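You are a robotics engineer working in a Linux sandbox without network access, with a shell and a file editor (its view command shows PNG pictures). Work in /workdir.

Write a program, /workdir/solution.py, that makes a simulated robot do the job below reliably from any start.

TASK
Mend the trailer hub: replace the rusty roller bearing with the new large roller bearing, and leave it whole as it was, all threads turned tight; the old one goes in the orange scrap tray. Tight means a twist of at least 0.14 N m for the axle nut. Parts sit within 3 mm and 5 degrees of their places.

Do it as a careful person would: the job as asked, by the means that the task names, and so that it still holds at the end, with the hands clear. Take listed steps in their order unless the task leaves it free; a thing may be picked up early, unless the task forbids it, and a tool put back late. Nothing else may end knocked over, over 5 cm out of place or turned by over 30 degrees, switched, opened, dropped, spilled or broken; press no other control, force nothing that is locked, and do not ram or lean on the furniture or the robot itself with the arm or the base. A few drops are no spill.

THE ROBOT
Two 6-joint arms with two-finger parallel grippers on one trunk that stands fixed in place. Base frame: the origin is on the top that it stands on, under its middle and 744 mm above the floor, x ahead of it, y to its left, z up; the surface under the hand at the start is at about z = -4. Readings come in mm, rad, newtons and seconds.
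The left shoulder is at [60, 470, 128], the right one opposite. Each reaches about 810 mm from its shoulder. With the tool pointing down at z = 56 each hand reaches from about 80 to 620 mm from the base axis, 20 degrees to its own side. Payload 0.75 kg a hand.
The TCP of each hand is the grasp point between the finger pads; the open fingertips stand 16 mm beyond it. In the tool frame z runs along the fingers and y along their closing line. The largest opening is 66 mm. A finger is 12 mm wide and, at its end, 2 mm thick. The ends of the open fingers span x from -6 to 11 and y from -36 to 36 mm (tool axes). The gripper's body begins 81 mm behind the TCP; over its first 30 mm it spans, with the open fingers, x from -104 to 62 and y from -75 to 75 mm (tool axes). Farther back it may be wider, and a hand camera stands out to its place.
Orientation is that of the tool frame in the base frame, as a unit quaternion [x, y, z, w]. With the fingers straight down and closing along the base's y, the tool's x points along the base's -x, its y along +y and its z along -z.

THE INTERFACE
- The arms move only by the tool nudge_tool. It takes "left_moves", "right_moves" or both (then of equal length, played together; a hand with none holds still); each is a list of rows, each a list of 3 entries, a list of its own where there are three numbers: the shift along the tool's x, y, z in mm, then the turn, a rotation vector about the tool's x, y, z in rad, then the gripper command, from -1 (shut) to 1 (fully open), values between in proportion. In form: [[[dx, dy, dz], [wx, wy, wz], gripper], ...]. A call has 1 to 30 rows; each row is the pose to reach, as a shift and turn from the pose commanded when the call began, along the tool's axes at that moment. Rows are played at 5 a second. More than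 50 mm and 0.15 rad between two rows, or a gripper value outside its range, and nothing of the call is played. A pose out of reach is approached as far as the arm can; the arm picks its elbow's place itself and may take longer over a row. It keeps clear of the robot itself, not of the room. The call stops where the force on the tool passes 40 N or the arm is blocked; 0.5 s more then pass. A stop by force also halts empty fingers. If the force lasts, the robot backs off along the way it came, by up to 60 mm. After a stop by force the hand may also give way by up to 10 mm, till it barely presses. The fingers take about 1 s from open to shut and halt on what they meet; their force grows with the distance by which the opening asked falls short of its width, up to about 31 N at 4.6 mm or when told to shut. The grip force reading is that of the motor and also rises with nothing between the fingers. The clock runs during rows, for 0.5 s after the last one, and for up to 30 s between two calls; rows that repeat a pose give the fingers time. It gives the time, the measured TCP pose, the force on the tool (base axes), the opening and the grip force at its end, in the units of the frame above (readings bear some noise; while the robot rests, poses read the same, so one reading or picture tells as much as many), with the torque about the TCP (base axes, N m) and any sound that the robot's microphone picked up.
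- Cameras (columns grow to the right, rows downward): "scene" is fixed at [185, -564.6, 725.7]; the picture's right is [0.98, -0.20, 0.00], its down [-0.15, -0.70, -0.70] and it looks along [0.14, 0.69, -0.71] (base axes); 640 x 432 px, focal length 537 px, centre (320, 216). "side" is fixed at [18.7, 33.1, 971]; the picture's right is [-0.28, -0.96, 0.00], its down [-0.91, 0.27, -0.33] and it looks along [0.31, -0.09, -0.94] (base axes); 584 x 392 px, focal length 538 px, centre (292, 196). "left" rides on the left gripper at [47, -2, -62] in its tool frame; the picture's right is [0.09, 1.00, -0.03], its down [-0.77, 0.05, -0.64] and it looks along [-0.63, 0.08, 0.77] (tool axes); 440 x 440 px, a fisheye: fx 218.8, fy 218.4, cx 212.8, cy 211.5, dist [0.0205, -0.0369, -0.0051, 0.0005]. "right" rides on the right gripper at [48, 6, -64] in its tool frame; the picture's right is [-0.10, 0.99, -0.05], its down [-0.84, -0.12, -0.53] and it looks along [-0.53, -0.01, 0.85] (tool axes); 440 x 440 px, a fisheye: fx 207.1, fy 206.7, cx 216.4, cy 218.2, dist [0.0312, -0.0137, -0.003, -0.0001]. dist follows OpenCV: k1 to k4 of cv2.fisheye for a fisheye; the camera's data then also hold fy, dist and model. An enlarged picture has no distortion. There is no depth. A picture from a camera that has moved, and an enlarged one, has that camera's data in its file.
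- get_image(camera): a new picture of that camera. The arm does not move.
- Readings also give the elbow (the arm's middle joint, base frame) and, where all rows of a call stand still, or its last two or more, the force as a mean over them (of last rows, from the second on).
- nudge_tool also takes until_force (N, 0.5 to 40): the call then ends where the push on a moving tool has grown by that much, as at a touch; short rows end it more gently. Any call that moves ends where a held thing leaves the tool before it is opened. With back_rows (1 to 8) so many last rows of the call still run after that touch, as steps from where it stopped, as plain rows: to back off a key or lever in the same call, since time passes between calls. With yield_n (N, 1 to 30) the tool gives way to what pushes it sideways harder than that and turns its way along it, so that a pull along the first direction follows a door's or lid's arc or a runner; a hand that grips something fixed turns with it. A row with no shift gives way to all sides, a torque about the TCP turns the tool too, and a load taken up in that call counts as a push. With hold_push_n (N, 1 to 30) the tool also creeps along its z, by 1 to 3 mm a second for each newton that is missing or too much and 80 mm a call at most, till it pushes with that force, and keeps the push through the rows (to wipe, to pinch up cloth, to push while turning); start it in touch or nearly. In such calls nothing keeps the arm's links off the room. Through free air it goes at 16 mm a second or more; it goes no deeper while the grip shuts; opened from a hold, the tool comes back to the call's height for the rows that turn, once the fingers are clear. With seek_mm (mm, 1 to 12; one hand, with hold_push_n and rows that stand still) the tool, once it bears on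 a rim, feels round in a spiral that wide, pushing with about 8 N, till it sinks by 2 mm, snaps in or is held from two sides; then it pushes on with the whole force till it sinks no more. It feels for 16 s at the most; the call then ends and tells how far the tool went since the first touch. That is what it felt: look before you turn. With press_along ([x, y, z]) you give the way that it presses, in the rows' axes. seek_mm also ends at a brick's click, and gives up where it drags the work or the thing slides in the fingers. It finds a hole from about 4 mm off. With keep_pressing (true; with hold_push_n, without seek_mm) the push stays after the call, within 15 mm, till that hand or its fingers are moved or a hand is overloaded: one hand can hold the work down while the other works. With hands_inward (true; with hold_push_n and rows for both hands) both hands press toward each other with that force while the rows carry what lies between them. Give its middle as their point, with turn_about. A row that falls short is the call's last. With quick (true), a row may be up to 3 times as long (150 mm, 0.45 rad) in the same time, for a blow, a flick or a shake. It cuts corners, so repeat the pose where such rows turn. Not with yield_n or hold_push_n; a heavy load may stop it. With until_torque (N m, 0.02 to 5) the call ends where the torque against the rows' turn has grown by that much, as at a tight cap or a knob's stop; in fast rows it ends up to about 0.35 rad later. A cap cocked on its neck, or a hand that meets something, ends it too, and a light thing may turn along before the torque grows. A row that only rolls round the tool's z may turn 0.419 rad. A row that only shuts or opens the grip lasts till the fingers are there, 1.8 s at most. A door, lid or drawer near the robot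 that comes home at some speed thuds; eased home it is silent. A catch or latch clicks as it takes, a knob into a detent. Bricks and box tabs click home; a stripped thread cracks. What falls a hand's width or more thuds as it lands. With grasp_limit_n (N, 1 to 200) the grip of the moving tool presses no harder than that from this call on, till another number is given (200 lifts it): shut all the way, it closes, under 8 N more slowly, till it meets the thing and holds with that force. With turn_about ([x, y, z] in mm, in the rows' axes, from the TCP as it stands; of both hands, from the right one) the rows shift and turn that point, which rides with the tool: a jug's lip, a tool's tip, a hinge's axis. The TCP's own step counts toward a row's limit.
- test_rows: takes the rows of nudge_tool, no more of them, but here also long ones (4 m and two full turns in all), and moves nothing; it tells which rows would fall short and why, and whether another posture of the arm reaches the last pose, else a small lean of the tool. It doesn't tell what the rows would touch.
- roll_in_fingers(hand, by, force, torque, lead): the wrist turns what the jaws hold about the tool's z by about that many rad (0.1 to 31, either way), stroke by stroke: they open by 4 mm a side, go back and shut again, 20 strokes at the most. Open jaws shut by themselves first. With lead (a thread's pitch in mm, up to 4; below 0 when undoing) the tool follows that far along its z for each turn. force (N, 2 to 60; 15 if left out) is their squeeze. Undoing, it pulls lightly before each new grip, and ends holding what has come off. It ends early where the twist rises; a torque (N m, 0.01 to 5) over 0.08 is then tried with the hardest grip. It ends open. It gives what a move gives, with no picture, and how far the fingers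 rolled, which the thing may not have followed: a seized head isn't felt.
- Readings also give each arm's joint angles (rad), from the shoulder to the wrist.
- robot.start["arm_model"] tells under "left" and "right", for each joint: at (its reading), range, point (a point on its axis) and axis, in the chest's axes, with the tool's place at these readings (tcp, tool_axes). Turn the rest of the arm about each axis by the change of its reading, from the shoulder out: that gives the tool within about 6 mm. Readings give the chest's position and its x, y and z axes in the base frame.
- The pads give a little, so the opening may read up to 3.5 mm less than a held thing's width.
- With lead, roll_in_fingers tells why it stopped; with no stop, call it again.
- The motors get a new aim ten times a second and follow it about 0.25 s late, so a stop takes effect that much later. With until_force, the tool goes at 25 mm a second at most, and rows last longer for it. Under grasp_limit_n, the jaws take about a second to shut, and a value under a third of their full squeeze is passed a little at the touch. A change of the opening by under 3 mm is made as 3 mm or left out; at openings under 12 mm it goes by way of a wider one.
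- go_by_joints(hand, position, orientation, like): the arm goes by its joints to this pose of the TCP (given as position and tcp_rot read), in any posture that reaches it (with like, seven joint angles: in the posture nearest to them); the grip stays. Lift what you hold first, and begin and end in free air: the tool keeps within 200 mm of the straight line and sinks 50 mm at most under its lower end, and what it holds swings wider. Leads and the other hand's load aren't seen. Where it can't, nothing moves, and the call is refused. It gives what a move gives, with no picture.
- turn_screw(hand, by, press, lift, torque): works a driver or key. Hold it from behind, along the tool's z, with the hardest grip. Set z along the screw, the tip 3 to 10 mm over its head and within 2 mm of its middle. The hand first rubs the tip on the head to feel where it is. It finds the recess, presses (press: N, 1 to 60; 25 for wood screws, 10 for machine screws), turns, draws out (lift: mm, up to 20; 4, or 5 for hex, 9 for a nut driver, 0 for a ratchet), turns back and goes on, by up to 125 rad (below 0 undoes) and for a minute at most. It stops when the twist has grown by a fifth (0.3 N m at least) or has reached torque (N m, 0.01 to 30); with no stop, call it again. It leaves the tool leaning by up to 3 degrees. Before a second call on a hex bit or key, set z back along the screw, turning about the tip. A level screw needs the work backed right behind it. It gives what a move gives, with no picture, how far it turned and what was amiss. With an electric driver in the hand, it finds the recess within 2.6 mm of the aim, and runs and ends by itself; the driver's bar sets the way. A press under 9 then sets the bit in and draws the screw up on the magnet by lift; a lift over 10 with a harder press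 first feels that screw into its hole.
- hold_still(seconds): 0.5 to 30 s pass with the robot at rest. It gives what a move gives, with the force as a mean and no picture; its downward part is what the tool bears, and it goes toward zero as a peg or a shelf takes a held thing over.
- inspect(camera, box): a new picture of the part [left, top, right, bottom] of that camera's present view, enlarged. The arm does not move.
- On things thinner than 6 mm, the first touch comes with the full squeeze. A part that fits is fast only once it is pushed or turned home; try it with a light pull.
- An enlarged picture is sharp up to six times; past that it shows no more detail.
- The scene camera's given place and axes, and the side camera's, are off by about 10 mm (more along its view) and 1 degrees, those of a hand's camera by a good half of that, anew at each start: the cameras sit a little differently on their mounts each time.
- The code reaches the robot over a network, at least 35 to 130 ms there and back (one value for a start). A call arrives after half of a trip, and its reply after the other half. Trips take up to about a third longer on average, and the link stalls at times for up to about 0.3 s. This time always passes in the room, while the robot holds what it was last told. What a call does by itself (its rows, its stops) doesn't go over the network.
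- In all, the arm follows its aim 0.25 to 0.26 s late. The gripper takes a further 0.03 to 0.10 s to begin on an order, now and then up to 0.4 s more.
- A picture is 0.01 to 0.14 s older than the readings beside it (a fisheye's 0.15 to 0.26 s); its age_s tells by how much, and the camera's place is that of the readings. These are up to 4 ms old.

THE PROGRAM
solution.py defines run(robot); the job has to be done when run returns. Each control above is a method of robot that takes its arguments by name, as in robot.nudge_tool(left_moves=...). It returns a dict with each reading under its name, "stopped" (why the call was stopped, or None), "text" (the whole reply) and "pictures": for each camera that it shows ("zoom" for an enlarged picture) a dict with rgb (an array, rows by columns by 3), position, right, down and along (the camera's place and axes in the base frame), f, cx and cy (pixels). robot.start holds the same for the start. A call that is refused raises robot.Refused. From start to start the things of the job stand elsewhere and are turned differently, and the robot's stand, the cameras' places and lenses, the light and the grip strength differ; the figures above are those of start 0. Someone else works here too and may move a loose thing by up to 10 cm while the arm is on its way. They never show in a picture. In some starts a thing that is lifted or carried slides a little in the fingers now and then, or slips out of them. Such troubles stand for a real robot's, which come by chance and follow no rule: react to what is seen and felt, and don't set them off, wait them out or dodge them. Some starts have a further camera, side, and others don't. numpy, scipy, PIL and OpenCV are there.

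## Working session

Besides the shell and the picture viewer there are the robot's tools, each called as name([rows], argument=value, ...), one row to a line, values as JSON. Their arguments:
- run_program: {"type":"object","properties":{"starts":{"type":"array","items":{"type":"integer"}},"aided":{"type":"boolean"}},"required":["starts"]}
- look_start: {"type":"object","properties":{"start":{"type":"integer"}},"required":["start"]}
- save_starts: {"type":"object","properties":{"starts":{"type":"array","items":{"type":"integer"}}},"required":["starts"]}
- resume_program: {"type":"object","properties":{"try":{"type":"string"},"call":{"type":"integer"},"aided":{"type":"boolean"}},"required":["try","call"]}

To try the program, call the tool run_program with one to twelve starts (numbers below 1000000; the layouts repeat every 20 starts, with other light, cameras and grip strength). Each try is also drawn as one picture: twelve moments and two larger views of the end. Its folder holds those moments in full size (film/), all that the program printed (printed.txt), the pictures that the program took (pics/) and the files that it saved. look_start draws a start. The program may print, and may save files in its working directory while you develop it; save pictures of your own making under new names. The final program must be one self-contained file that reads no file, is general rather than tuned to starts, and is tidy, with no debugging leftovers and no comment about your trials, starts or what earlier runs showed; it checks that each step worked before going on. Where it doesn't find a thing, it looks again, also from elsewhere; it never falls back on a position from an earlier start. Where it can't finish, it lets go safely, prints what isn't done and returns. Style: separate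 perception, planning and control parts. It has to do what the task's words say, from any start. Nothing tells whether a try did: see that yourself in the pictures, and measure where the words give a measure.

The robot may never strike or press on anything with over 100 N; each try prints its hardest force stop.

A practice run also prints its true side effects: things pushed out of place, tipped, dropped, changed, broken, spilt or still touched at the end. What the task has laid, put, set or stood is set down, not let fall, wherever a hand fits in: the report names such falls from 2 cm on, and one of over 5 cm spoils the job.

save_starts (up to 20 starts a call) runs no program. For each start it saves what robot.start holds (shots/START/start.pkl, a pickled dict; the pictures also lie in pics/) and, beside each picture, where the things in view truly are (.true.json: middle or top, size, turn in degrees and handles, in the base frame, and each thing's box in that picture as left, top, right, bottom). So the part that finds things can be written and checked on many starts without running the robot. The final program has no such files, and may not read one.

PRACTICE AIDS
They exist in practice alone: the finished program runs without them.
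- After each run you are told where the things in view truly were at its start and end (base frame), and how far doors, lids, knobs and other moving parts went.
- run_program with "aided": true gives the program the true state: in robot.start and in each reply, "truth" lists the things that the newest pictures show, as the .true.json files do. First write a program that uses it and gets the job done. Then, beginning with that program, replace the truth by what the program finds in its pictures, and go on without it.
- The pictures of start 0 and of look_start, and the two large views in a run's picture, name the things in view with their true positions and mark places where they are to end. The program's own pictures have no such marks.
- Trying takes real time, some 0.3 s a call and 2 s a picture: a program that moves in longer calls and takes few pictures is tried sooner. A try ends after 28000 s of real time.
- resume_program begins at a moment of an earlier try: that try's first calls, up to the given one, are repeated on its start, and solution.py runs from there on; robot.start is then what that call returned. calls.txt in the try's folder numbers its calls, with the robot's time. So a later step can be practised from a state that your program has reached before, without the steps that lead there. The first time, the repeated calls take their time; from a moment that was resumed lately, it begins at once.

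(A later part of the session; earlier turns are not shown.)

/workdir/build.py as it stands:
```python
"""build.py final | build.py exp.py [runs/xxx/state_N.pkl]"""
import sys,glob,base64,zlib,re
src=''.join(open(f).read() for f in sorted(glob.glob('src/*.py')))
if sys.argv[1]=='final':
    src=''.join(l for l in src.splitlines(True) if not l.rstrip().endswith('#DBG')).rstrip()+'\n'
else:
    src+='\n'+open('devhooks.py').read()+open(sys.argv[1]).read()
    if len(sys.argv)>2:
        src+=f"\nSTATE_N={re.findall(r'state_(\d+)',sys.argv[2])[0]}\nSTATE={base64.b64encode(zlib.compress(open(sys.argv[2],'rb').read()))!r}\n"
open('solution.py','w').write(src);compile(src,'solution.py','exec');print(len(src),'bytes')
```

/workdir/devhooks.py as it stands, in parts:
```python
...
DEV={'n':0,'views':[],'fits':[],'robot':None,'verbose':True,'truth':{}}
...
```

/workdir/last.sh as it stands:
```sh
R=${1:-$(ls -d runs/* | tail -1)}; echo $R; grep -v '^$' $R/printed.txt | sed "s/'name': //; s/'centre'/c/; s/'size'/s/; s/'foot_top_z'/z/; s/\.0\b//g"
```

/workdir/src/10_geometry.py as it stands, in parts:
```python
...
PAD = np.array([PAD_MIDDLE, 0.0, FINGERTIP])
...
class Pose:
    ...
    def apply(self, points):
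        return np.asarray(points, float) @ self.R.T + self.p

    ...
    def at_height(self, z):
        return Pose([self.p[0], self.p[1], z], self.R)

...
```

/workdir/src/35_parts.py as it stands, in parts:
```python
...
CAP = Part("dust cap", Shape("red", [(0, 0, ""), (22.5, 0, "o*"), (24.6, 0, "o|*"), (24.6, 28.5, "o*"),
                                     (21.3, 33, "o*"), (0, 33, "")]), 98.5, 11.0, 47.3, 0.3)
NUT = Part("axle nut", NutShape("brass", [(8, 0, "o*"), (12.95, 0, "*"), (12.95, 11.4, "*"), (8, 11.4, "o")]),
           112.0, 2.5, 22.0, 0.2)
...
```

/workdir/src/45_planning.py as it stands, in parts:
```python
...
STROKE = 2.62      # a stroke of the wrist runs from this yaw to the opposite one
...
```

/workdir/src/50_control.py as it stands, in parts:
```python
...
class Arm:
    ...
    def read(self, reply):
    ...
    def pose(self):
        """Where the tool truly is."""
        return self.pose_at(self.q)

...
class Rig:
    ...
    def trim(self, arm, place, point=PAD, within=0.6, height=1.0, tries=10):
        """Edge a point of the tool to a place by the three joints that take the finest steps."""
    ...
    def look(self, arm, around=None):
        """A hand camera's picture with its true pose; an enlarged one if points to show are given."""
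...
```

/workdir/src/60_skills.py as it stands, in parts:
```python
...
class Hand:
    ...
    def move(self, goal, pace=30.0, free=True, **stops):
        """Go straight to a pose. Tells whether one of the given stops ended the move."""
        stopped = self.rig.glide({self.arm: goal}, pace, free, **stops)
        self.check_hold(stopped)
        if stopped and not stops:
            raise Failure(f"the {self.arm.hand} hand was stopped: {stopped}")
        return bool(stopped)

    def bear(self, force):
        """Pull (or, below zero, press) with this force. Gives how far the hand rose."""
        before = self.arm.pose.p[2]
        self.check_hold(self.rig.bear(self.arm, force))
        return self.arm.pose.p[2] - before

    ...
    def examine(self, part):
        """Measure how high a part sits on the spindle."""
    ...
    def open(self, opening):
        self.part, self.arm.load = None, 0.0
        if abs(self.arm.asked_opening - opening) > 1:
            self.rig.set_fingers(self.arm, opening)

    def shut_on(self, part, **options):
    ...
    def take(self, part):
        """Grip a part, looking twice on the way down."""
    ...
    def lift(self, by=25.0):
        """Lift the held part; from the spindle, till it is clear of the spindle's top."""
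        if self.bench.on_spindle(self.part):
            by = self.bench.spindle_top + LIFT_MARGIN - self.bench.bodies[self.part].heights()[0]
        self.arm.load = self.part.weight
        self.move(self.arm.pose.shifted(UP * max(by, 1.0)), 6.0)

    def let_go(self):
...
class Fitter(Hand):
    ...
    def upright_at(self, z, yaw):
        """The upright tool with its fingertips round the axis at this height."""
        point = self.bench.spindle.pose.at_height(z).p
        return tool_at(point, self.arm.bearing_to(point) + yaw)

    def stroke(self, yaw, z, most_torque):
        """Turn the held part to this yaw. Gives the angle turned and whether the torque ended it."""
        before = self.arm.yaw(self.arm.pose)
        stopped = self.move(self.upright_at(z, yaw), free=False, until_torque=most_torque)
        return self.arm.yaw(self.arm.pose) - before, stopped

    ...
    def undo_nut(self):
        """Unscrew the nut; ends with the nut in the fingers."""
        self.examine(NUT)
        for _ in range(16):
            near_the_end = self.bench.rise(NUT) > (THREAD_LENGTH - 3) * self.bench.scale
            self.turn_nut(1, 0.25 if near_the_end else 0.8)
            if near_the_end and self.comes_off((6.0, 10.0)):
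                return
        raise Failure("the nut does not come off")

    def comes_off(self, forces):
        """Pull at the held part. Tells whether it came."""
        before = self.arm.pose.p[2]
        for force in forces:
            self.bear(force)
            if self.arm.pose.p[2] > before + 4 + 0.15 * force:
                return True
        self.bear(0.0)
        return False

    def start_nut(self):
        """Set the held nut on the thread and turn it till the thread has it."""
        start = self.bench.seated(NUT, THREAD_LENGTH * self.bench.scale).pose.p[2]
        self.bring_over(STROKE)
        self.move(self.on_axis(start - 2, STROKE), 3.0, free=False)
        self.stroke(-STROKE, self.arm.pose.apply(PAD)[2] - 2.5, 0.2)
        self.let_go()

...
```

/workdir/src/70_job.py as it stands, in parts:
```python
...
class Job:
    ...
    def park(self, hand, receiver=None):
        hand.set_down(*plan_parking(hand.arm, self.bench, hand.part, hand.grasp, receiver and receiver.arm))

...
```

```bash
cd /workdir && bash last.sh | cut -c1-200 | head -120
```

```text
runs/041_start8
CHECKPOINT 81 take_off dust cap
  [82] 120 r nu10 tip=[294.4 -77.5 169.9] ax=[-0.2 -0.1] y=-0.00 F=[-4 -6 -4] Tz=0 w=66 
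   TRUTH large [224,-212] z[-1,15] y179 t0 | hub [293,-76] z[41,94] y-89 t0 | small [293,-76] z[88,105] y-89 t0 | cap [293,-76] z[96,130] y-89 t0 | tray [295,209] z[-1,28] y-79 t0
   SEE#0 dust cap c=[294.1 -76.5] z=96.9 h=0 t=0.6 d=[ 0.   0.5 -0.3] sup=0.85 paint=0.78  0.2s
  [85] 123 r nu3 tip=[294.4 -76.9 147.3] ax=[0.1 0.1] y=0.00 F=[1 2 2] Tz=-0.02 w=66 
  [86] 123 r nu1 tip=[294.5 -76.8 140.3] ax=[0.1 0.1] y=0.00 F=[0 0 3] Tz=0 w=66 
   SEE#1 dust cap c=[293.9 -76.7] z=96.7 h=0 t=0.7 d=[-0.2 -0.2 -0.1] sup=0.83 paint=0.76  0.2s
  [89] 126 r nu2 tip=[294.5 -76.5 139.4] ax=[0.1 0.1] y=0.00 F=[0 1 2] Tz=0.02 w=66 
  [90] 128 r nu8 tip=[294.2 -76.9 109. ] ax=[0.1 0.1] y=0.00 F=[1 2 2] Tz=-0.02 w=66 
     trim 1 miss [ 0.1 -0.2  0.1]
  [92] 130 r nu2 tip=[294.4 -77.3 108.1] ax=[0.3 0.1] y=0.00 F=[-2 -5  3] Tz=0 w=47.9 
  [93] 131 r nu2 tip=[294.4 -77.4 108. ] ax=[0.2 0.1] y=0.00 F=[ -1  -2 -11] Tz=-0.01 w=47.6 {'heard': 'pop'}
  [94] 132 r nu2 tip=[294.4 -77.4 108.3] ax=[0.2 0. ] y=0.00 F=[ -5  -8 -22] Tz=-0.01 w=47.6 
  [95] 133 r nu2 tip=[294.6 -77.4 109.2] ax=[ 0.2 -0. ] y=-0.00 F=[ -5  -8 -22] Tz=0.02 w=47.9 
  [96] 134 r nu2 tip=[294.6 -77.5 109.3] ax=[ 0.3 -0.1] y=0.00 F=[ 1  3 -2] Tz=0.04 w=47.6 
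  [97] 136 r nu2 tip=[294.  -76.9 109.3] ax=[0.2 0. ] y=-0.00 F=[0 1 1] Tz=-0.01 w=65.6 {'heard': 'snap'}
  [98] 141 r nu22 tip=[294.  -76.2 107.7] ax=[0.1 0.1] y=-2.62 F=[ 2  2 -1] Tz=-0.02 w=65.6 
   TRUTH cap [293,-76] z[97,130] y-88 t0
   SEE#2 dust cap c=[295.2 -77.3] z=97.1 h=-0 t=0.5 d=[ 0.5 -0.1 -1. ] sup=0.89 paint=0.78  0.1s
  [101] 144 r nu2 tip=[294.6 -76.7 107.8] ax=[0.3 0. ] y=-2.61 F=[2 2 0] Tz=0.04 w=47.6 
  [102] 146 r nu30 tip=[294.3 -76.5 107.9] ax=[0.1 0.1] y=-2.33 F=[ 0 -2  0] Tz=0.08 w=47.6 {'stopped': 'the torque grew by the amount asked', 'heard': 'pop'}
  [104] 148 r nu2 tip=[294.3 -76.7 108.2] ax=[-0.   0.1] y=-2.34 F=[  0   0 -22] Tz=0.02 w=47.6 
  [105] 149 r nu2 tip=[294.4 -76.7 108.4] ax=[-0.   0.1] y=-2.35 F=[1 2 0] Tz=0.05 w=47.6 
  [106] 151 r nu2 tip=[295.1 -76.6 110.2] ax=[0.2 0.4] y=-2.35 F=[2 3 0] Tz=0 w=65.6 {'heard': 'snap'}
  [107] 152 r nu4 tip=[295.  -77.1 110.1] ax=[0.2 0.1] y=-2.62 F=[1 0 0] Tz=0.01 w=65.6 
   TRUTH cap [293,-76] z[96,130] y-74 t0
   SEE#3 dust cap c=[295.  -77.2] z=96.7 h=15 t=1 d=[ 0.4  0.1 -0.7] sup=0.90 paint=0.78  0.1s
     trim 3 miss [0.6 0.1 1.1]
  [113] 157 r nu2 tip=[294.6 -76.7 110.1] ax=[0.4 0. ] y=-2.62 F=[2 0 4] Tz=0.04 w=46.2 
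  [114] 158 r nu30 tip=[294.5 -76.6 110.2] ax=[0.3 0. ] y=-2.59 F=[0 0 0] Tz=0.04 w=46.2 {'stopped': 'the torque grew by the amount asked', 'heard': 'pop'}
  [116] 161 r nu2 tip=[294.7 -76.4 110.5] ax=[0.3 0. ] y=-2.60 F=[ -2  -4 -22] Tz=0.05 w=46.2 
  [117] 162 r nu2 tip=[294.7 -76.6 110.4] ax=[0.4 0. ] y=-2.61 F=[1 2 0] Tz=-0.03 w=46.2 
  [118] 163 r nu2 tip=[294.2 -76.3 110.8] ax=[0.3 0.1] y=-2.61 F=[2 3 0] Tz=0.01 w=66 {'heard': 'snap'}
  [119] 164 r nu1 tip=[293.8 -76.2 110.8] ax=[0.1 0.2] y=-2.62 F=[-2 -1 -1] Tz=0.03 w=66 
   TRUTH cap [293,-76] z[97,130] y-74 t0
   SEE#4 dust cap c=[295.  -77.5] z=96.8 h=15 t=0.9 d=[ 0.2 -0.3 -0.3] sup=0.91 paint=0.78  0.1s
  [122] 167 r nu2 tip=[294.7 -76.1 111.2] ax=[0.2 0.3] y=-2.62 F=[0 2 0] Tz=0.06 w=46.2 
  [123] 168 r nu30 tip=[294.5 -76.6 111.3] ax=[0.1 0.2] y=-2.60 F=[-2 -2  0] Tz=0.01 w=46.2 {'stopped': 'the torque grew by the amount asked', 'heard': 'pop'}
  [125] 170 r nu2 tip=[294.6 -77.  111.4] ax=[0.1 0. ] y=-2.61 F=[ -1  -4 -15] Tz=0.04 w=46.2 {'heard': 'pop'}
  [126] 172 r nu2 tip=[294.6 -77.1 111.7] ax=[0.1 0. ] y=-2.61 F=[ -2  -3 -23] Tz=0.04 w=46.2 
  [127] 172 r nu2 tip=[294.6 -77.2 112.4] ax=[ 0.1 -0.1] y=-2.61 F=[ -4  -8 -34] Tz=0.02 w=46.2 
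  [128] 174 r nu2 tip=[294.6 -77.2 112.6] ax=[ 0.1 -0.1] y=-2.61 F=[ 0  0 -4] Tz=0.03 w=46.2 
  [129] 175 r nu2 tip=[294.8 -76.8 112.7] ax=[ 0.1 -0. ] y=-2.60 F=[ 1  1 -1] Tz=0.01 w=66 {'heard': 'snap'}
  [130] 175 r nu1 tip=[295.3 -76.3 112.8] ax=[0.2 0.2] y=-2.62 F=[ 2  1 -2] Tz=-0.01 w=66 
   TRUTH cap [293,-76] z[97,130] y-75 t0
   SEE#5 dust cap c=[295.  -77.5] z=97.5 h=16 t=0.8 d=[ 0.4  1.1 -0.7] sup=0.91 paint=0.78  0.1s
     trim 4 miss [-0.6  0.3  1.7]
  [137] 181 r nu2 tip=[294.7 -77.6 112.8] ax=[-0.   0.1] y=-2.62 F=[3 6 0] Tz=0.03 w=46.2 
  [138] 182 r nu30 tip=[294.6 -77.6 112.9] ax=[-0.   0.1] y=-2.59 F=[ 0 -2  0] Tz=0.07 w=46.2 {'stopped': 'the torque grew by the amount asked', 'heard': 'pop'}
  [140] 185 r nu2 tip=[294.7 -77.8 113.1] ax=[ 0. -0.] y=-2.61 F=[ -3  -6 -23] Tz=0.05 w=46.2 
  [141] 186 r nu2 tip=[294.6 -77.8 113. ] ax=[-0.  0.] y=-2.61 F=[ 1  0 -5] Tz=0.02 w=46.2 
  [142] 187 r nu2 tip=[294.6 -77.7 113.4] ax=[-0.   0.1] y=-2.61 F=[ 2  2 -1] Tz=-0.03 w=66 {'heard': 'snap'}
  [143] 188 r nu1 tip=[295.1 -76.8 114.5] ax=[0.1 0.3] y=-2.62 F=[-1 -1 -2] Tz=0.03 w=66 
   TRUTH cap [293,-76] z[98,131] y-75 t0
   SEE#6 dust cap c=[295.  -77.4] z=97.5 h=17 t=0.8 d=[ 0.4  0.2 -0.1] sup=0.92 paint=0.78  0.1s
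     trim 3 miss [ 0.2 -0.2 -0.6]
  [149] 193 r nu2 tip=[294.6 -77.2 111.4] ax=[0.4 0.1] y=-2.62 F=[2 2 0] Tz=0.12 w=46.2 
  [150] 194 r nu30 tip=[294.7 -77.4 111.5] ax=[0.4 0.1] y=-2.60 F=[-2 -3  0] Tz=0 w=46.2 {'stopped': 'the torque grew by the amount asked', 'heard': 'pop'}
  [152] 197 r nu2 tip=[294.6 -77.2 111.8] ax=[0.4 0.1] y=-2.61 F=[ -2  -3 -24] Tz=0.03 w=46.2 
  [153] 198 r nu2 tip=[294.7 -77.2 111.7] ax=[0.3 0.1] y=-2.61 F=[ 2  3 -6] Tz=0.04 w=46.2 
  [154] 199 r nu2 tip=[294.5 -77.3 112.1] ax=[0.3 0.2] y=-2.61 F=[ 1  2 -1] Tz=0 w=66 
  [155] 200 r nu1 tip=[294.2 -75.6 114.2] ax=[0.2 0.5] y=-2.62 F=[-2 -3 -3] Tz=0.01 w=66 
   SEE#7 dust cap c=[294.8 -77.5] z=97.5 h=17 t=0.9 d=[ 0.1 -0.  -0.3] sup=0.92 paint=0.78  0.1s
     trim 5 miss [0.2 0.3 0.4]
  [163] 207 r nu2 tip=[294.5 -77.6 113.6] ax=[-0.   0.3] y=-2.62 F=[-1  0  6] Tz=0.02 w=46.2 
  [164] 213 r nu30 tip=[294.5 -77.4 114.8] ax=[ 0.1 -0. ] y=1.31 F=[ 3  6 -5] Tz=-0.05 w=46.2 
  [165] 216 r nu11 tip=[294.5 -77.5 115.3] ax=[-0.  0.] y=2.61 F=[ 3  6 -4] Tz=-0.03 w=46.2 
  [166] 217 r nu2 tip=[294.6 -77.5 115.4] ax=[0. 0.] y=2.61 F=[ -3  -4 -21] Tz=-0.01 w=46.2 
  [167] 218 r nu2 tip=[294.6 -77.5 115.5] ax=[0. 0.] y=2.61 F=[ -2  -4 -30] Tz=0.01 w=46.2 
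  [168] 219 r nu2 tip=[294.4 -77.5 115.4] ax=[0. 0.] y=2.61 F=[2 2 7] Tz=0.08 w=46.2 {'stopped': 'the force on the tool passed its limit at 40 N (the readings are from '}
  [170] 222 r nu2 tip=[294.4 -77.5 115.6] ax=[0.1 0.1] y=2.61 F=[  0  -1 -13] Tz=0.03 w=46.2 
  [171] 223 r nu2 tip=[294.5 -77.4 115.8] ax=[0.1 0.1] y=2.61 F=[ 0  1 -1] Tz=0 w=66 
  [172] 230 r nu30 tip=[295.  -75.7 123.8] ax=[0.5 1.1] y=-1.31 F=[4 6 1] Tz=-0.02 w=66 
  [173] 233 r nu11 tip=[295.  -75.9 123.9] ax=[0.5 1.2] y=-2.61 F=[ 1  2 -1] Tz=0 w=66 
   TRUTH cap [293,-76] z[100,133] y-137 t0
   SEE#8 dust cap c=[295.  -77.5] z=99.7 h=-43 t=0.7 d=[ 0.5 -0.1  0.1] sup=0.91 paint=0.77  0.1s
     trim 2 miss [-0.   0.7  1.2]
  [178] 238 r nu2 tip=[294.6 -76.7 115.1] ax=[0.8 1.3] y=-2.62 F=[2 4 0] Tz=0.02 w=46.2 
  [179] 244 r nu30 tip=[295.  -77.8 116.4] ax=[ 0.1 -0.6] y=1.31 F=[ 1  1 -2] Tz=-0.02 w=46.2 
  [180] 247 r nu11 tip=[295.2 -77.  117.1] ax=[0.2 0.2] y=2.62 F=[ 2  3 -2] Tz=-0.02 w=46.2 
  [181] 248 r nu2 tip=[295.2 -77.1 117.2] ax=[0.1 0.2] y=2.62 F=[ -2  -4 -20] Tz=-0.03 w=46.2 
  [182] 249 r nu2 tip=[295.1 -77.  117.2] ax=[0.2 0.2] y=2.62 F=[ -2  -1 -12] Tz=-0.03 w=46.2 
  [183] 250 r nu2 tip=[295.1 -77.  117.2] ax=[0.2 0.2] y=2.62 F=[-1 -1 -1] Tz=-0.06 w=66 
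  [184] 257 r nu30 tip=[295.7 -75.8 121.9] ax=[0.3 0.9] y=-1.31 F=[ 3  7 -1] Tz=0.01 w=66 
  [185] 260 r nu11 tip=[295.9 -75.6 120.6] ax=[0.5 0.7] y=-2.61 F=[3 5 0] Tz=0 w=66 
   TRUTH cap [293,-76] z[101,135] y164 t1
   SEE#9 dust cap c=[294.9 -77.5] z=101.4 h=-102 t=1.4 d=[ 0.5 -0.1 -0.2] sup=0.91 paint=0.78  0.1s
     trim 2 miss [-0.1  0.6  0.5]
  [190] 264 r nu2 tip=[294.8 -77.2 115.3] ax=[0.8 0.7] y=-2.62 F=[5 5 1] Tz=0.02 w=46.6 
  [191] 270 r nu30 tip=[295.6 -75.9 121.1] ax=[0.4 0.2] y=1.32 F=[3 6 0] Tz=-0.01 w=46.6 
  [192] 273 r nu11 tip=[294.3 -76.4 121.2] ax=[0.4 0.6] y=2.62 F=[3 6 1] Tz=-0.01 w=46.6 
  [193] 274 r nu2 tip=[296.8 -71.8 133.6] ax=[1.3 2.3] y=2.62 F=[ 0  0 -3] Tz=0 w=46.6 
  [194] 276 r nu6 tip=[297.7 -71.6 159.3] ax=[2. 3.] y=2.62 F=[ 0  0 -3] Tz=0.02 w=46.6 
  [195] 282 r nu24 tip=[ 207.  -323.6  107.5] ax=[-1.  2.] y=-0.00 F=[2 4 1] Tz=0 w=46.6 
  [196] 283 r nu6 tip=[ 207.9 -323.2   33.7] ax=[-0.7  2.4] y=0.01 F=[1 0 3] Tz=0.04 w=46.6 
  [197] 284 r go0 tip=[ 207.7 -323.7   33.6] ax=[-0.7  2.3] y=0.01 F=[-1 -2 -2] Tz=-0.02 w=46.6 
   TRUTH cap [207,-323] z[18,54] y-62 t2
   SEE#10 dust cap c=[ 207.8 -323.1] z=19.3 h=34 t=1.8 d=[-0.3 -0.1 -0.3] sup=0.86 paint=0.69  0.1s
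     grasp change [0.  0.5 0.4] [ 0.  -0.8 -0. ]
  [200] 287 r nu5 tip=[ 206.1 -328.7   15.7] ax=[-1.9  0. ] y=0.01 F=[ 0 -1  2] Tz=-0.03 w=46.6 
  [201] 288 r nu4 tip=[ 207.3 -327.4   12.9] ax=[-1.8  0.2] y=0.02 F=[-1 -3 13] Tz=0.12 w=46.6 
  [202] 289 r nu2 tip=[ 207.2 -327.3   12.9] ax=[-1.9  0.2] y=0.02 F=[-1  0  7] Tz=-0.01 w=46.6 
  [203] 291 r nu2 tip=[ 207.4 -327.6   12.8] ax=[-1.8  0.1] y=0.02 F=[1 0 1] Tz=0 w=64.6 
  [204] 293 r nu6 tip=[ 206.7 -329.2   44.1] ax=[-2.4 -0.6] y=0.02 F=[ 1  0 -4] Tz=0.02 w=64.6 
  [205] 294 r nu2 tip=[ 206.6 -329.3   44.1] ax=[-2.4 -0.6] y=0.02 F=[ 1 -1 -4] Tz=-0.02 w=64.6 
   TRUTH cap [207,-326] z[-1,32] y-62 t0
   SEE#11 dust cap c=[ 207.  -326.4] z=-0.6 h=34 t=0.4 d=[-0.5 -1.4  0.3] sup=0.90 paint=0.69  0.1s
CHECKPOINT 207 take_off axle nut
  [208] 296 r nu1 tip=[ 206.  -330.1   50.2] ax=[-2.7 -0.9] y=0.02 F=[ 1  1 -4] Tz=0.01 w=64.6 
  [209] 299 r nu12 tip=[ 307.6 -105.5  139.1] ax=[-0.1 -0.4] y=1.04 F=[-3 -6 -2] Tz=-0.02 w=64.6 
   TRUTH washer [293,-76] z[105,110] y-89 t0 | nut [293,-76] z[116,128] y62 t0
  [212] 303 r nu10 tip=[ 278.9 -103.1  138.6] ax=[-0.2 -0.3] y=0.01 F=[3 6 2] Tz=0 w=64.6 
  [215] 307 r nu10 tip=[264.9 -78.4 140.1] ax=[ 0.  -0.3] y=-1.04 F=[-2 -5 -1] Tz=0.03 w=64.6 
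   SEE#12 axle nut c=[294.  -77.1] z=117 h=61 t=0.9 d=[-0.1 -0.1  6.8] sup=0.88 paint=0.94  1.1s
  [218] 310 r nu2 tip=[264.7 -78.4 140. ] ax=[-0.  -0.3] y=-1.05 F=[-2 -3 -1] Tz=0.04 w=47.6 
  [219] 311 r nu1 tip=[264.8 -78.5 146.9] ax=[-0.1 -0.5] y=-1.05 F=[ 1  0 -3] Tz=0.03 w=47.6 
  [220] 314 r nu10 tip=[294.4 -77.5 148. ] ax=[-0.  -0.2] y=-2.06 F=[-1 -1  0] Tz=0.01 w=47.6 
  [221] 315 r nu1 tip=[293.8 -77.2 146.3] ax=[-0.  -0.2] y=-2.07 F=[3 4 1] Tz=0 w=47.6 
  [222] 317 r nu7 tip=[293.6 -76.9 120.7] ax=[ 0.1 -0.1] y=-2.06 F=[1 1 2] Tz=0.01 w=47.6 
```

```bash
cd /workdir && bash last.sh | cut -c1-170 | tail -n +121 | head -70; bash last.sh | tail -12 | cut -c1-150;  for r in 018 019 020 037; do bash last.sh runs/${r}_* | grep -o 'nut[^|]*' | uniq | head -3 | cut -c1-150; done
```

```text
   SEE#13 axle nut c=[294.6 -76.8] z=117.3 h=62 t=0.7 d=[0.6 0.3 0.3] sup=0.91 paint=0.96  0.2s
  [225] 319 r nu1 tip=[294.1 -77.5 119.6] ax=[ 0.  -0.1] y=-2.05 F=[0 1 2] Tz=-0.02 w=47.6 
  [226] 320 r nu2 tip=[294.7 -77.4 119.1] ax=[ 0.  -0.1] y=-2.04 F=[1 0 2] Tz=-0.01 w=21.8 
  [227] 327 r nu30 tip=[294.4 -77.3 120.3] ax=[ 0. -0.] y=1.85 F=[6 6 1] Tz=-0.01 w=21.8 
  [228] 329 r nu7 tip=[294.4 -77.4 120.6] ax=[-0.1 -0.1] y=2.61 F=[4 6 2] Tz=-0.03 w=21.8 
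  [229] 331 r nu2 tip=[294.  -76.8 120.3] ax=[-0.1  0.1] y=2.61 F=[2 4 2] Tz=-0.02 w=47.6 
  [230] 337 r nu30 tip=[294.2 -76.4 120. ] ax=[ 0.1 -0.2] y=-1.33 F=[ 2  2 -2] Tz=-0.02 w=47.6 
  [231] 340 r nu11 tip=[294.  -76.4 120.5] ax=[ 0.  -0.1] y=-2.63 F=[4 6 1] Tz=0 w=47.6 
   TRUTH nut [293,-76] z[118,129] y-31 t0
   SEE#14 axle nut c=[294.8 -77. ] z=118.9 h=-31 t=0.6 d=[ 0.2 -0.2  0.2] sup=0.92 paint=0.94  0.1s
  [234] 342 r nu1 tip=[293.4 -77.2 120.1] ax=[-0.1 -0.2] y=-2.62 F=[ 0  2 -1] Tz=-0.01 w=47.6 
     trim 1 miss [-0.5 -0.5 -0.6]
  [236] 344 r nu2 tip=[294.6 -77.8 121.7] ax=[-0.2 -0.1] y=-2.61 F=[0 1 0] Tz=-0.02 w=21.8 
  [237] 351 r nu30 tip=[294.1 -76.9 122.9] ax=[0.1 0.2] y=1.31 F=[3 3 2] Tz=-0.02 w=21.8 
  [238] 354 r nu11 tip=[294.2 -77.6 123.3] ax=[0.1 0. ] y=2.61 F=[1 2 1] Tz=-0.07 w=21.8 
  [239] 355 r nu2 tip=[294.1 -77.6 123.3] ax=[0.1 0. ] y=2.62 F=[0 1 1] Tz=-0.09 w=21.8 
  [240] 356 r nu2 tip=[294.  -77.5 123.4] ax=[0.1 0. ] y=2.61 F=[ 0 -1 -7] Tz=-0.02 w=21.8 
  [241] 357 r nu2 tip=[294.  -77.5 123.4] ax=[0.1 0. ] y=2.61 F=[2 2 0] Tz=-0.01 w=21.8 
  [242] 358 r nu2 tip=[294.2 -77.6 123.5] ax=[ 0.2 -0. ] y=2.62 F=[1 1 1] Tz=0.01 w=47.6 
  [243] 365 r nu30 tip=[295.  -76.9 122.2] ax=[ 0.1 -0.1] y=-1.31 F=[4 6 1] Tz=0.01 w=47.6 
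  [244] 368 r nu11 tip=[294.6 -77.5 122.8] ax=[ 0.  -0.1] y=-2.62 F=[4 6 0] Tz=0.04 w=47.6 
   TRUTH nut [293,-76] z[119,131] y-91 t0
   SEE#15 axle nut c=[294.7 -76.9] z=120.7 h=-90 t=0.4 d=[0.2 0.  0. ] sup=0.91 paint=0.95  0.1s
  [247] 370 r nu1 tip=[294.5 -77.3 122.7] ax=[ 0.1 -0.1] y=-2.60 F=[3 5 0] Tz=-0.01 w=47.6 
  [248] 371 r nu2 tip=[294.6 -77.3 122.7] ax=[ 0.1 -0.1] y=-2.60 F=[2 2 0] Tz=-0.06 w=21.8 
  [249] 378 r nu30 tip=[294.6 -77.4 123.7] ax=[0.2 0.1] y=1.32 F=[2 3 2] Tz=-0.03 w=21.8 
  [250] 381 r nu11 tip=[294.6 -77.2 124.2] ax=[ 0.2 -0. ] y=2.62 F=[1 1 0] Tz=-0.06 w=21.8 
  [251] 382 r nu2 tip=[294.6 -77.2 124.2] ax=[ 0.2 -0. ] y=2.62 F=[0 1 0] Tz=-0.04 w=21.8 
  [252] 383 r nu2 tip=[294.6 -77.2 124.3] ax=[ 0.2 -0. ] y=2.62 F=[-1 -1 -7] Tz=0 w=21.8 
  [253] 384 r nu2 tip=[294.6 -77.3 124.2] ax=[ 0.3 -0.1] y=2.62 F=[1 3 0] Tz=-0.02 w=21.8 
  [254] 385 r nu2 tip=[294.7 -77.3 124.2] ax=[ 0.3 -0.1] y=2.62 F=[0 1 1] Tz=0 w=47.6 
  [255] 392 r nu30 tip=[294.7 -77.1 123.8] ax=[ 0.1 -0. ] y=-1.31 F=[4 7 1] Tz=-0.01 w=47.6 
  [256] 395 r nu11 tip=[294.6 -76.6 124.4] ax=[ 0.2 -0.1] y=-2.62 F=[ 3  3 -1] Tz=-0.03 w=47.6 
   TRUTH nut [293,-76] z[121,132] y-150 t0
   SEE#16 axle nut c=[295.  -76.8] z=122.3 h=-152 t=0.2 d=[0.3 0.2 0.1] sup=0.89 paint=0.93  0.1s
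  [259] 397 r nu1 tip=[293.9 -77.7 123.4] ax=[ 0.1 -0.3] y=-2.63 F=[4 6 1] Tz=0.03 w=47.6 
     trim 2 miss [0.3 0.  0.6]
  [262] 400 r nu2 tip=[294.5 -76.2 126.1] ax=[0.1 0. ] y=-2.64 F=[0 0 0] Tz=-0.02 w=21.8 
  [263] 407 r nu30 tip=[295.2 -77.6 127.3] ax=[ 0.1 -0.2] y=1.31 F=[2 3 2] Tz=-0.05 w=21.8 
  [264] 409 r nu11 tip=[295.1 -76.9 127.7] ax=[0.4 0.2] y=2.62 F=[1 1 2] Tz=-0.05 w=21.8 
  [265] 410 r nu2 tip=[295.1 -76.9 127.7] ax=[0.4 0.2] y=2.62 F=[0 0 0] Tz=-0.03 w=21.8 
  [266] 411 r nu2 tip=[295.1 -77.  127.7] ax=[0.4 0.2] y=2.62 F=[-3 -4 -6] Tz=-0.05 w=21.8 
  [267] 412 r nu2 tip=[295.1 -77.  127.7] ax=[0.4 0.2] y=2.62 F=[-1 -2 -2] Tz=-0.01 w=21.8 
  [268] 414 r nu2 tip=[295.3 -77.1 127.7] ax=[0.5 0.2] y=2.62 F=[ 0 -1 -1] Tz=-0.03 w=47.6 
  [269] 420 r nu30 tip=[294.8 -76.7 126.4] ax=[-0.  0.] y=-1.32 F=[3 6 2] Tz=0.02 w=47.6 
  [270] 423 r nu11 tip=[295.3 -76.5 126.2] ax=[ 0.2 -0. ] y=-2.61 F=[ 2  4 -1] Tz=0.01 w=47.6 
   TRUTH nut [293,-76] z[123,134] y150 t0
   SEE#17 axle nut c=[294.6 -76.8] z=123.9 h=150 t=0.1 d=[-0.4  0.  -0.1] sup=0.89 paint=0.96  0.1s
  [273] 425 r nu1 tip=[294.5 -76.8 125.5] ax=[ 0.2 -0.1] y=-2.60 F=[4 6 0] Tz=-0.01 w=47.6 
  [274] 427 r nu2 tip=[294.5 -77.1 125.4] ax=[ 0.2 -0.2] y=-2.59 F=[3 3 0] Tz=0.01 w=21.8 
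  [275] 434 r nu30 tip=[295.  -77.  125.7] ax=[ 0.  -0.3] y=1.32 F=[ 2  4 -1] Tz=0 w=21.8 
  [276] 436 r nu11 tip=[294.6 -77.  126.1] ax=[ 0.1 -0.4] y=2.62 F=[3 6 1] Tz=0.01 w=21.8 
  [277] 437 r nu2 tip=[294.7 -76.9 126.2] ax=[ 0.2 -0.3] y=2.62 F=[0 0 0] Tz=-0.01 w=21.8 
  [278] 438 r nu2 tip=[294.9 -76.9 126.9] ax=[ 0.2 -0.4] y=2.62 F=[-3 -3 -2] Tz=-0.04 w=21.8 
  [279] 439 r nu2 tip=[294.9 -76.9 126.9] ax=[ 0.2 -0.4] y=2.62 F=[-2 -4  0] Tz=-0.02 w=21.8 
  [280] 441 r nu2 tip=[295.1 -77.1 126.9] ax=[ 0.3 -0.4] y=2.62 F=[ 0 -2 -2] Tz=-0.01 w=47.6 
  [281] 447 r nu30 tip=[295.1 -77.1 128.1] ax=[ 0.2 -0. ] y=-1.31 F=[5 6 1] Tz=-0.02 w=47.6 
  [282] 450 r nu11 tip=[295.2 -77.5 128.3] ax=[ 0.2 -0.1] y=-2.62 F=[ 1  3 -2] Tz=-0.01 w=47.6 
   TRUTH nut [293,-76] z[123,134] y90 t0
   SEE#18 axle nut c=[295.1 -76.2] z=125.1 h=90 t=0 d=[ 0.3  0.6 -1.2] sup=0.92 paint=0.90  0.1s
  [285] 453 r nu3 tip=[295.  -76.9 127.8] ax=[0.2 0. ] y=-2.61 F=[4 7 2] Tz=0.02 w=47.6 
     trim 1 miss [0.3 0.4 0.3]
  [287] 455 r nu2 tip=[294.3 -76.9 127.9] ax=[ 0.2 -0.1] y=-2.61 F=[1 3 0] Tz=-0.01 w=21.8 
  [288] 462 r nu30 tip=[295.1 -77.3 127.9] ax=[-0.1 -0.2] y=1.32 F=[2 3 0] Tz=0 w=21.8 
  [289] 464 r nu11 tip=[295.1 -77.1 127.6] ax=[ 0.  -0.2] y=2.62 F=[4 7 1] Tz=0.02 w=21.8 
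  [290] 465 r nu2 tip=[295.1 -77.1 127.6] ax=[ 0.  -0.2] y=2.62 F=[ 1 -1  0] Tz=0.01 w=21.8 
  [291] 466 r nu2 tip=[295.  -76.7 129.3] ax=[ 0.  -0.1] y=2.62 F=[-1 -2  0] Tz=0.01 w=21.8 
  [292] 467 r nu2 tip=[295.1 -76.9 129.3] ax=[ 0.1 -0.2] y=2.62 F=[-2 -2  0] Tz=-0.02 w=21.8 
  [293] 469 r nu2 tip=[295.3 -77.  129.3] ax=[ 0.1 -0.2] y=2.62 F=[-1 -1 -1] Tz=0.01 w=47.6 
  [294] 475 r nu30 tip=[296.  -76.8 130.3] ax=[ 0.1 -0.1] y=-1.32 F=[4 6 0] Tz=-0.02 w=47.6 
    self.turn_nut(1, 0.25 if near_the_end else 0.8)
    ~~~~~~~~~~~~~^^^^^^^^^^^^^^^^^^^^^^^^^^^^^^^^^^
  File "solution.py", line 1594, in turn_nut
    self.grip_nut(way)
    ~~~~~~~~~~~~~^^^^^
  File "solution.py", line 1590, in grip_nut
    self.shut_on(NUT)
    ~~~~~~~~~~~~^^^^^
  File "solution.py", line 1465, in shut_on
    raise Failure(f"the fingers missed the {part.name}")
<run_path>.Failure: the fingers missed the axle nut
..........
nut [372,106] z[114,126] y-26 t0 
```

```bash
cd /workdir && bash last.sh | cut -c1-190 | grep -B14 Traceback
python3 - <<'EOF'
p='/workdir/src/60_skills.py';s=open(p).read()
old=s[s.index('    def comes_off'):s.index('    def start_nut')]
new='''    def comes_off(self, forces):
        """Pull at the held part with growing force. Tells whether it came."""
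        free = self.arm.pose.p[2] + 6
        for force in forces:
            while self.bear(force) > 0.6:
                if self.arm.pose.p[2] > free:
                    return True
        self.bear(0.0)
        return False

'''
s=s.replace(old,new).replace('self.comes_off((6.0, 10.0))','self.comes_off((9.0, 15.0))');open(p,'w').write(s)
EOF
cp exp.py exp_steps.py
cat > exp.py <<'EOF'
def experiment(robot,job):
    h=job.fitter
    for g in (26,20,3):
        CAP.grip=g;print('GRIP',g);DEV['verbose']=0
        h.take(CAP);DEV['verbose']=1
        if h.comes_off((10,16,22)): print('FREE');break
        h.bear(-10);h.let_go()
    else: return
    h.lift();job.park(h);h.examine(NUT)
EOF
python3 build.py exp.py runs/039_start8/state_81.pkl
```

```text
     trim 1 miss [ 0.   0.2 -0.5]
  [325] 538 r nu2 tip=[294.1 -76.9 132.2] ax=[ 0.  -0.2] y=-2.59 F=[3 4 1] Tz=-0.02 w=21.8 
  [326] 545 r nu30 tip=[294.8 -76.6 132.2] ax=[-0.  -0.1] y=1.32 F=[3 4 0] Tz=0.01 w=21.8 
  [327] 548 r nu11 tip=[294.5 -77.2 132.8] ax=[-0.2 -0.3] y=2.62 F=[4 6 0] Tz=0 w=21.8 
  [328] 549 r nu2 tip=[294.5 -77.1 133.1] ax=[-0.2 -0.2] y=2.62 F=[-1 -1  0] Tz=-0.02 w=21.8 
  [329] 550 r nu2 tip=[295.8 -75.2 136.7] ax=[0.1 0.2] y=2.62 F=[-1 -2 -3] Tz=-0.02 w=21.8 
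  [330] 551 r nu2 tip=[296.  -75.3 136.7] ax=[0.1 0.2] y=2.62 F=[ 0 -1 -1] Tz=-0.05 w=21.8 
  [331] 552 r nu2 tip=[296.4 -75.4 136.8] ax=[0.3 0.1] y=2.62 F=[ 1 -1 -1] Tz=-0.01 w=47.9 
  [332] 559 r nu30 tip=[295.6 -76.5 138. ] ax=[ 0.  -0.1] y=-1.32 F=[4 7 1] Tz=-0.01 w=47.9 
  [333] 562 r nu11 tip=[294.8 -76.8 137.9] ax=[-0.1 -0.2] y=-2.62 F=[3 6 1] Tz=0.02 w=47.9 
   TRUTH nut [293,-76] z[123,134] y-151 t0
   SEE#22 axle nut c=[295.6 -70.7] z=135.4 h=-153 t=1.6 d=[-1.5 -0.4 -0. ] sup=0.51 paint=0.40  0.2s
  [336] 564 r nu1 tip=[294.7 -77.2 137.4] ax=[ 0. -0.] y=-2.65 F=[4 7 2] Tz=0.05 w=47.9 
  [337] 565 r nu2 tip=[294.6 -77.3 137.3] ax=[0.1 0. ] y=-2.65 F=[3 7 1] Tz=0.01 w=0 
Traceback (most recent call last):
1110331 bytes
```

resume_program(try="039_start8", call=81, aided=true)

```text
start 8: the program ran to its end; ended at 194 s after 71 calls; force stops 0; side effects: none; picture: runs/042_start8/film.png
truly, at the start (base frame, mm): large roller bearing middle [224.0, -212.0, 7.0], turned 179.0 degrees; trailer hub middle [293.0, -76.0, 68.0], turned -89.0 degrees; dust cap middle [293.0, -76.0, 113.0], turned -89.0 degrees; scrap top [295.0, 209.0, 3.0], turned -79.0 degrees; orange scrap tray middle [295.0, 209.0, 13.0], turned -79.0 degrees; trailer hub leaflet middle [520.0, 11.0, 128.0], turned -88.0 degrees; green blade fuse middle [318.0, -515.0, 23.0], turned -86.0 degrees; orange blade fuse middle [275.0, -518.0, 23.0], turned -86.0 degrees; orange blade fuse middle [360.0, -512.0, 23.0], turned -86.0 degrees; blue blade fuse middle [403.0, -509.0, 23.0], turned -86.0 degrees; fuse stand middle [341.0, -544.0, 8.0], turned -86.0 degrees; yellow blade fuse middle [322.0, -576.0, 23.0], turned -86.0 degrees; green blade fuse middle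 [279.0, -579.0, 23.0], turned -86.0 degrees; red blade fuse middle [365.0, -572.0, 23.0], turned -86.0 degrees
truly, at the end (base frame, mm): large roller bearing middle [224.0, -212.0, 7.0], turned 179.0 degrees; trailer hub middle [293.0, -76.0, 68.0], turned -89.0 degrees; dust cap middle [292.0, -76.0, 114.0], turned -86.0 degrees; scrap top [295.0, 209.0, 3.0], turned -79.0 degrees; trailer hub leaflet middle [520.0, 11.0, 128.0], turned -88.0 degrees; orange scrap tray middle [295.0, 209.0, 13.0], turned -79.0 degrees
```

```bash
cd /workdir && bash last.sh | cut -c1-200 | head -60
```

```text
runs/042_start8
GRIP 26
   SEE#0 dust cap c=[294.1 -76.5] z=96.9 h=0 t=0.6 d=[ 0.   0.5 -0.3] sup=0.85 paint=0.77  0.2s
   SEE#1 dust cap c=[293.9 -76.7] z=96.5 h=0 t=0.7 d=[-0.2 -0.2 -0.4] sup=0.83 paint=0.76  0.2s
  [92] 130 r nu2 tip=[294.8 -77.  122.8] ax=[ 0.1 -0.2] y=-0.00 F=[  0  -1 -12] Tz=-0.02 w=47.6 {'heard': 'pop'}
  [93] 131 r nu2 tip=[294.9 -76.8 123. ] ax=[ 0.1 -0.1] y=-0.00 F=[ -3  -3 -13] Tz=-0.03 w=47.6 
  [94] 132 r nu2 tip=[294.7 -76.8 123.8] ax=[ 0.1 -0.2] y=-0.00 F=[ -4  -6 -24] Tz=-0.04 w=47.6 
  [95] 133 r nu2 tip=[294.7 -77.3 124.3] ax=[ 0.1 -0.3] y=-0.00 F=[ -5  -6 -22] Tz=-0.04 w=47.6 {'heard': 'snap'}
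  [96] 134 r nu2 tip=[294.7 -77.2 124.6] ax=[ 0.1 -0.3] y=-0.00 F=[ 0  1 -2] Tz=-0.08 w=47.6 
  [97] 135 r nu2 tip=[294.6 -77.3 124.4] ax=[ 0.1 -0.3] y=-0.00 F=[ 3  6 11] Tz=-0.02 w=47.6 
  [98] 136 r nu2 tip=[294.7 -77.2 124.5] ax=[ 0.1 -0.2] y=-0.01 F=[2 4 1] Tz=0.03 w=47.6 {'heard': 'pop'}
  [99] 138 r nu2 tip=[294.9 -77.4 124.5] ax=[ 0.2 -0.3] y=-0.00 F=[0 2 0] Tz=0.01 w=64.6 {'heard': 'snap'}
  [100] 139 r nu5 tip=[294.7 -77.5 144.7] ax=[ 0.  -0.6] y=-0.00 F=[ 0  0 -3] Tz=0.04 w=64.6 
  [101] 140 r nu2 tip=[294.7 -77.5 144.8] ax=[ 0.  -0.6] y=-0.00 F=[ 1  0 -3] Tz=-0.03 w=64.6 
GRIP 20
   SEE#2 dust cap c=[294.2 -76.7] z=97.5 h=-0 t=0.8 d=[-0.4  0.6 -0.8] sup=0.86 paint=0.76  0.2s
   SEE#3 dust cap c=[294.1 -76.8] z=96.8 h=-0 t=0.7 d=[-0.1 -0.1 -0.7] sup=0.84 paint=0.76  0.2s
  [117] 156 r nu2 tip=[294.5 -77.2 116.5] ax=[-0.1 -0.2] y=-0.00 F=[-2 -5 -9] Tz=0.02 w=47.6 
  [118] 157 r nu2 tip=[294.5 -77.2 116.5] ax=[-0.1 -0.2] y=-0.00 F=[ -2  -2 -12] Tz=0 w=47.6 
  [119] 158 r nu2 tip=[294.4 -77.2 117.4] ax=[-0.2 -0.1] y=-0.00 F=[ -6  -9 -26] Tz=-0.03 w=47.9 {'heard': 'pop'}
  [120] 159 r nu2 tip=[294.6 -77.3 118.6] ax=[-0.2 -0.2] y=-0.00 F=[ -3  -4 -20] Tz=-0.02 w=47.6 
  [121] 160 r nu2 tip=[294.3 -77.3 119.6] ax=[-0.3 -0.3] y=-0.00 F=[ -5  -7 -25] Tz=-0.04 w=47.6 
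  [122] 161 r nu2 tip=[294.4 -77.4 120.6] ax=[-0.2 -0.4] y=-0.00 F=[ -4  -8 -24] Tz=-0.05 w=47.6 
  [123] 162 r nu2 tip=[294.6 -77.2 121.2] ax=[-0.2 -0.3] y=-0.00 F=[ -4  -7 -22] Tz=-0.03 w=47.6 {'heard': 'snap'}
  [124] 163 r nu2 tip=[294.6 -77.2 121.7] ax=[-0.2 -0.3] y=-0.00 F=[ -3  -8 -23] Tz=0.03 w=47.6 {'heard': 'pop'}
  [125] 164 r nu2 tip=[294.6 -77.1 121.7] ax=[-0.2 -0.4] y=-0.01 F=[1 2 5] Tz=0.01 w=47.6 
  [126] 165 r nu2 tip=[294.6 -77.3 121.8] ax=[-0.1 -0.3] y=-0.00 F=[ 4  5 10] Tz=0.01 w=47.6 
  [127] 166 r nu2 tip=[294.6 -77.3 121.6] ax=[-0.  -0.2] y=-0.01 F=[ 1 -1 -3] Tz=0.03 w=47.6 
  [128] 167 r nu2 tip=[295.  -76.9 121.7] ax=[ 0.2 -0.2] y=-0.01 F=[2 3 1] Tz=0.03 w=64.6 {'heard': 'snap'}
  [129] 169 r nu5 tip=[295.1 -76.9 149.7] ax=[ 0.2 -0.1] y=-0.01 F=[ 0  0 -3] Tz=-0.02 w=64.6 
  [130] 170 r nu2 tip=[295.1 -76.9 149.7] ax=[ 0.2 -0.1] y=-0.01 F=[ 1  0 -3] Tz=0.02 w=64.6 
GRIP 3
   SEE#4 dust cap c=[293.9 -77.2] z=101 h=-1 t=0.7 d=[-0.6  0.1 -1.1] sup=0.67 paint=0.69  0.2s
   SEE#5 dust cap c=[293.9 -77.3] z=98.6 h=-1 t=1.3 d=[-0.  -0.1 -2.2] sup=0.86 paint=0.68  0.2s
  [144] 184 r nu2 tip=[294.2 -77.9 101.4] ax=[ 0.2 -0.2] y=0.01 F=[-2 -2 -9] Tz=0 w=47.6 
  [145] 186 r nu2 tip=[294.3 -78.  101.8] ax=[ 0.2 -0.2] y=0.00 F=[ -2  -4 -20] Tz=0.01 w=47.6 {'heard': 'pop'}
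  [146] 187 r nu2 tip=[294.1 -78.  102.1] ax=[ 0.2 -0.3] y=0.00 F=[ -5  -8 -24] Tz=-0.05 w=47.6 
  [147] 188 r nu2 tip=[294.1 -78.1 102.4] ax=[ 0.2 -0.3] y=0.00 F=[ 2  4 -2] Tz=-0.01 w=47.6 
  [148] 189 r nu2 tip=[294.1 -78.  102.2] ax=[ 0.3 -0.3] y=0.00 F=[3 4 7] Tz=-0.03 w=47.6 
  [149] 190 r nu2 tip=[294.1 -78.  102.2] ax=[ 0.3 -0.3] y=0.00 F=[1 2 0] Tz=0.01 w=47.6 
  [150] 191 r nu2 tip=[294.2 -78.1 102.3] ax=[ 0.3 -0.3] y=0.00 F=[0 1 0] Tz=0.02 w=64.6 
  [151] 193 r nu7 tip=[294.  -78.6 146.6] ax=[ 0.2 -0.6] y=0.01 F=[ 1 -1 -2] Tz=-0.01 w=64.6 
  [152] 194 r nu2 tip=[294.  -78.6 146.7] ax=[ 0.2 -0.5] y=0.01 F=[ 1  0 -2] Tz=0 w=64.6 
..........
```

```bash
cd /workdir && bash last.sh runs/032_start3 | cut -c1-170 | tail -24;  bash last.sh runs/033_start3 | cut -c1-170 | head -30; for r in runs/0{07,08,09,10,11,12,13,14,15,16,17,18,19,20,21,22,23}_*; do echo $r $(grep -o "axle nut[^|]*" $r/printed.txt | head -1 | cut -c1-130); done
```

```text
     trim 5 miss [ 0.   0.  -0.3]
   TRUTH cap [332,-76] z[144,179] y162 t0
CHECKPOINT 578 
  [579] 867.6 r nudge7 p=[336.  -73.8 154.7] ax=[0.1 0.1] q6=0.01 F=[5 7 3] Tz=0 w=48.5 g=32.6 
     trim 1 miss [ 0.2 -0.1 -0.5]
   TRUTH cap [332,-76] z[122,157] y162 t0
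  [583] 871.9 r nudge7 p=[335.2 -73.  142.4] ax=[-0.   0.2] q6=0.01 F=[1 1 3] Tz=0.03 w=48.5 g=33.3 
   TRUTH cap [332,-75] z[110,145] y162 t0
  [586] 874.9 r nudge5 p=[335.7 -74.4 134.2] ax=[-0.1 -0.2] q6=0.01 F=[1 1 5] Tz=-0.02 w=48.5 g=33.4 
   TRUTH cap [332,-76] z[102,137] y161 t0
  [589] 877.7 r nudge4 p=[335.5 -74.4 134.1] ax=[ 0.3 -0. ] q6=0.01 F=[ 1 -1 17] Tz=-0.05 w=48.5 g=32.8 
   TRUTH cap [332,-76] z[102,136] y162 t0
  [592] 880.9 r nudge6 p=[335.3 -74.2 134. ] ax=[0.5 0.5] q6=0.01 F=[ 0 -1 20] Tz=-0.02 w=48.5 g=33.3 
   TRUTH cap [332,-76] z[102,137] y162 t0
  [595] 884.5 r nudge8 p=[335.2 -74.9 133.1] ax=[0.8 0.8] q6=0.01 F=[-3 -4 20] Tz=0.04 w=48.2 g=33.2 {'heard': 'snap'}
   TRUTH cap [332,-76] z[101,135] y161 t0
CHECKPOINT 597 
  [598] 886.7 r nudge1 p=[335.2 -74.7 133.1] ax=[0.7 0.5] q6=0.01 F=[ -7 -11  11] Tz=0.08 w=48.2 g=32.4 
  [599] 888 r nudge3 p=[335.2 -74.7 132.9] ax=[0.5 0.3] q6=0.01 F=[ -6 -11   4] Tz=-0.02 w=48.2 g=32.6 
  [600] 889.2 r nudge3 p=[335.1 -74.6 132.9] ax=[0.3 0.3] q6=0.01 F=[ -9 -16  -3] Tz=0.09 w=48.2 g=33 
  [601] 890.5 r nudge3 p=[335.2 -74.4 132.8] ax=[0.2 0. ] q6=0.01 F=[ -9 -16  -7] Tz=0.07 w=48.2 g=32.5 
  [602] 891.7 r nudge3 p=[335.1 -74.4 132.8] ax=[ 0.1 -0. ] q6=0.01 F=[-14 -22 -19] Tz=0.1 w=48.2 g=32.5 
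  [603] 892.7 r nudge2 p=[335.  -74.7 133. ] ax=[ 0.1 -0. ] q6=0.01 F=[-2 -5 18] Tz=0.05 w=48.2 g=31.9 
..........
runs/033_start3
  [598] 886.9 r nudge2 p=[335.2 -75.2 133.3] ax=[0.8 0.7] q6=0.01 F=[11 16 18] Tz=-0.04 w=48.2 g=33.3 
  [599] 888.2 r nudge2 p=[335.8 -73.5 131.3] ax=[1.2 1.4] q6=-0.00 F=[ 1  4 -2] Tz=0.02 w=48.2 g=32.9 {'stopped': 'the force on the tool passed its limit at 51 N (the rea
   TRUTH hub [331,-76] z[43,99] y-93 t0 | small [332,-77] z[92,110] y-97 t0 | washer [331,-76] z[110,115] y-40 t0 | nut [332,-76] z[115,127] y68 t0 | cap [332,-76] z[101,
  [602] 890.6 r nudge2 p=[337.7 -71.2 136. ] ax=[1.5 2.1] q6=0.00 F=[-7 -9 -4] Tz=0.03 w=48.2 g=32.9 {'heard': 'pop'}
  [603] 891.6 r nudge2 p=[335.2 -75.9 161.1] ax=[2.  2.4] q6=0.00 F=[ 0 -2 -3] Tz=0.03 w=48.2 g=32.5 
  [604] 892.7 r nudge2 p=[340.4 -74.4 194. ] ax=[4.8 5.4] q6=-0.00 F=[-2 -1 -4] Tz=0.02 w=48.2 g=32.5 
  [605] 893.5 r nudge1 p=[341.9 -75.4 194.6] ax=[5.5 4.9] q6=0.00 F=[ 1  1 -3] Tz=-0.04 w=48.2 g=31.9 
  [606] 894.4 r nudge1 p=[341.7 -75.4 195.4] ax=[7.1 3.9] q6=0.02 F=[ 0 -1 -3] Tz=0.05 w=48.2 g=32.4 
  [607] 895.2 r nudge1 p=[341.6 -75.4 195.3] ax=[4.3 5.9] q6=-0.01 F=[ 0  0 -3] Tz=-0.03 w=48.2 g=32.3 
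  [608] 896.1 r nudge1 p=[342.8 -75.2 196.7] ax=[3.  7.1] q6=-0.03 F=[-1 -2 -4] Tz=-0.02 w=48.2 g=32.6 
   TRUTH washer [332,-76] z[110,115] y-42 t0 | cap [339,-77] z[164,204] y161 t6
..........
runs/007_start3
runs/008_start3
runs/009_start3
runs/010_start3
runs/011_start3
runs/012_start3
runs/013_start3
runs/014_start3
runs/015_start3
runs/016_start3 axle nut [332,-76,132] z[126,138] d27 y179 t0
runs/017_start1
runs/018_start5
runs/019_start5
runs/020_start5
runs/021_start1
runs/022_start1
runs/023_start1
```

```bash
cd /workdir && cat > exp.py <<'EOF'
def experiment(robot,job):
    h=job.fitter;DEV['verbose']=0
    h.take(CAP);z=h.arm.pose.apply(PAD)[2];DEV['verbose']=1
    for k in range(4):
        if h.comes_off((10,16)): print('FREE');break
        DEV['verbose']=0
        h.open(66);h.move(h.upright_at(z,STROKE),4);h.rig.trim(h.arm,h.bench.spindle.pose.at_height(z).p,within=.8,height=2);h.shut_on(CAP);DEV['verbose']=1
        h.stroke(-STROKE,z+2,0.6);h.rig.look(h.arm)
    else: return
    h.lift();job.park(h);h.examine(NUT)
EOF
python3 build.py exp.py runs/039_start8/state_81.pkl
```

```text
1110518 bytes
```

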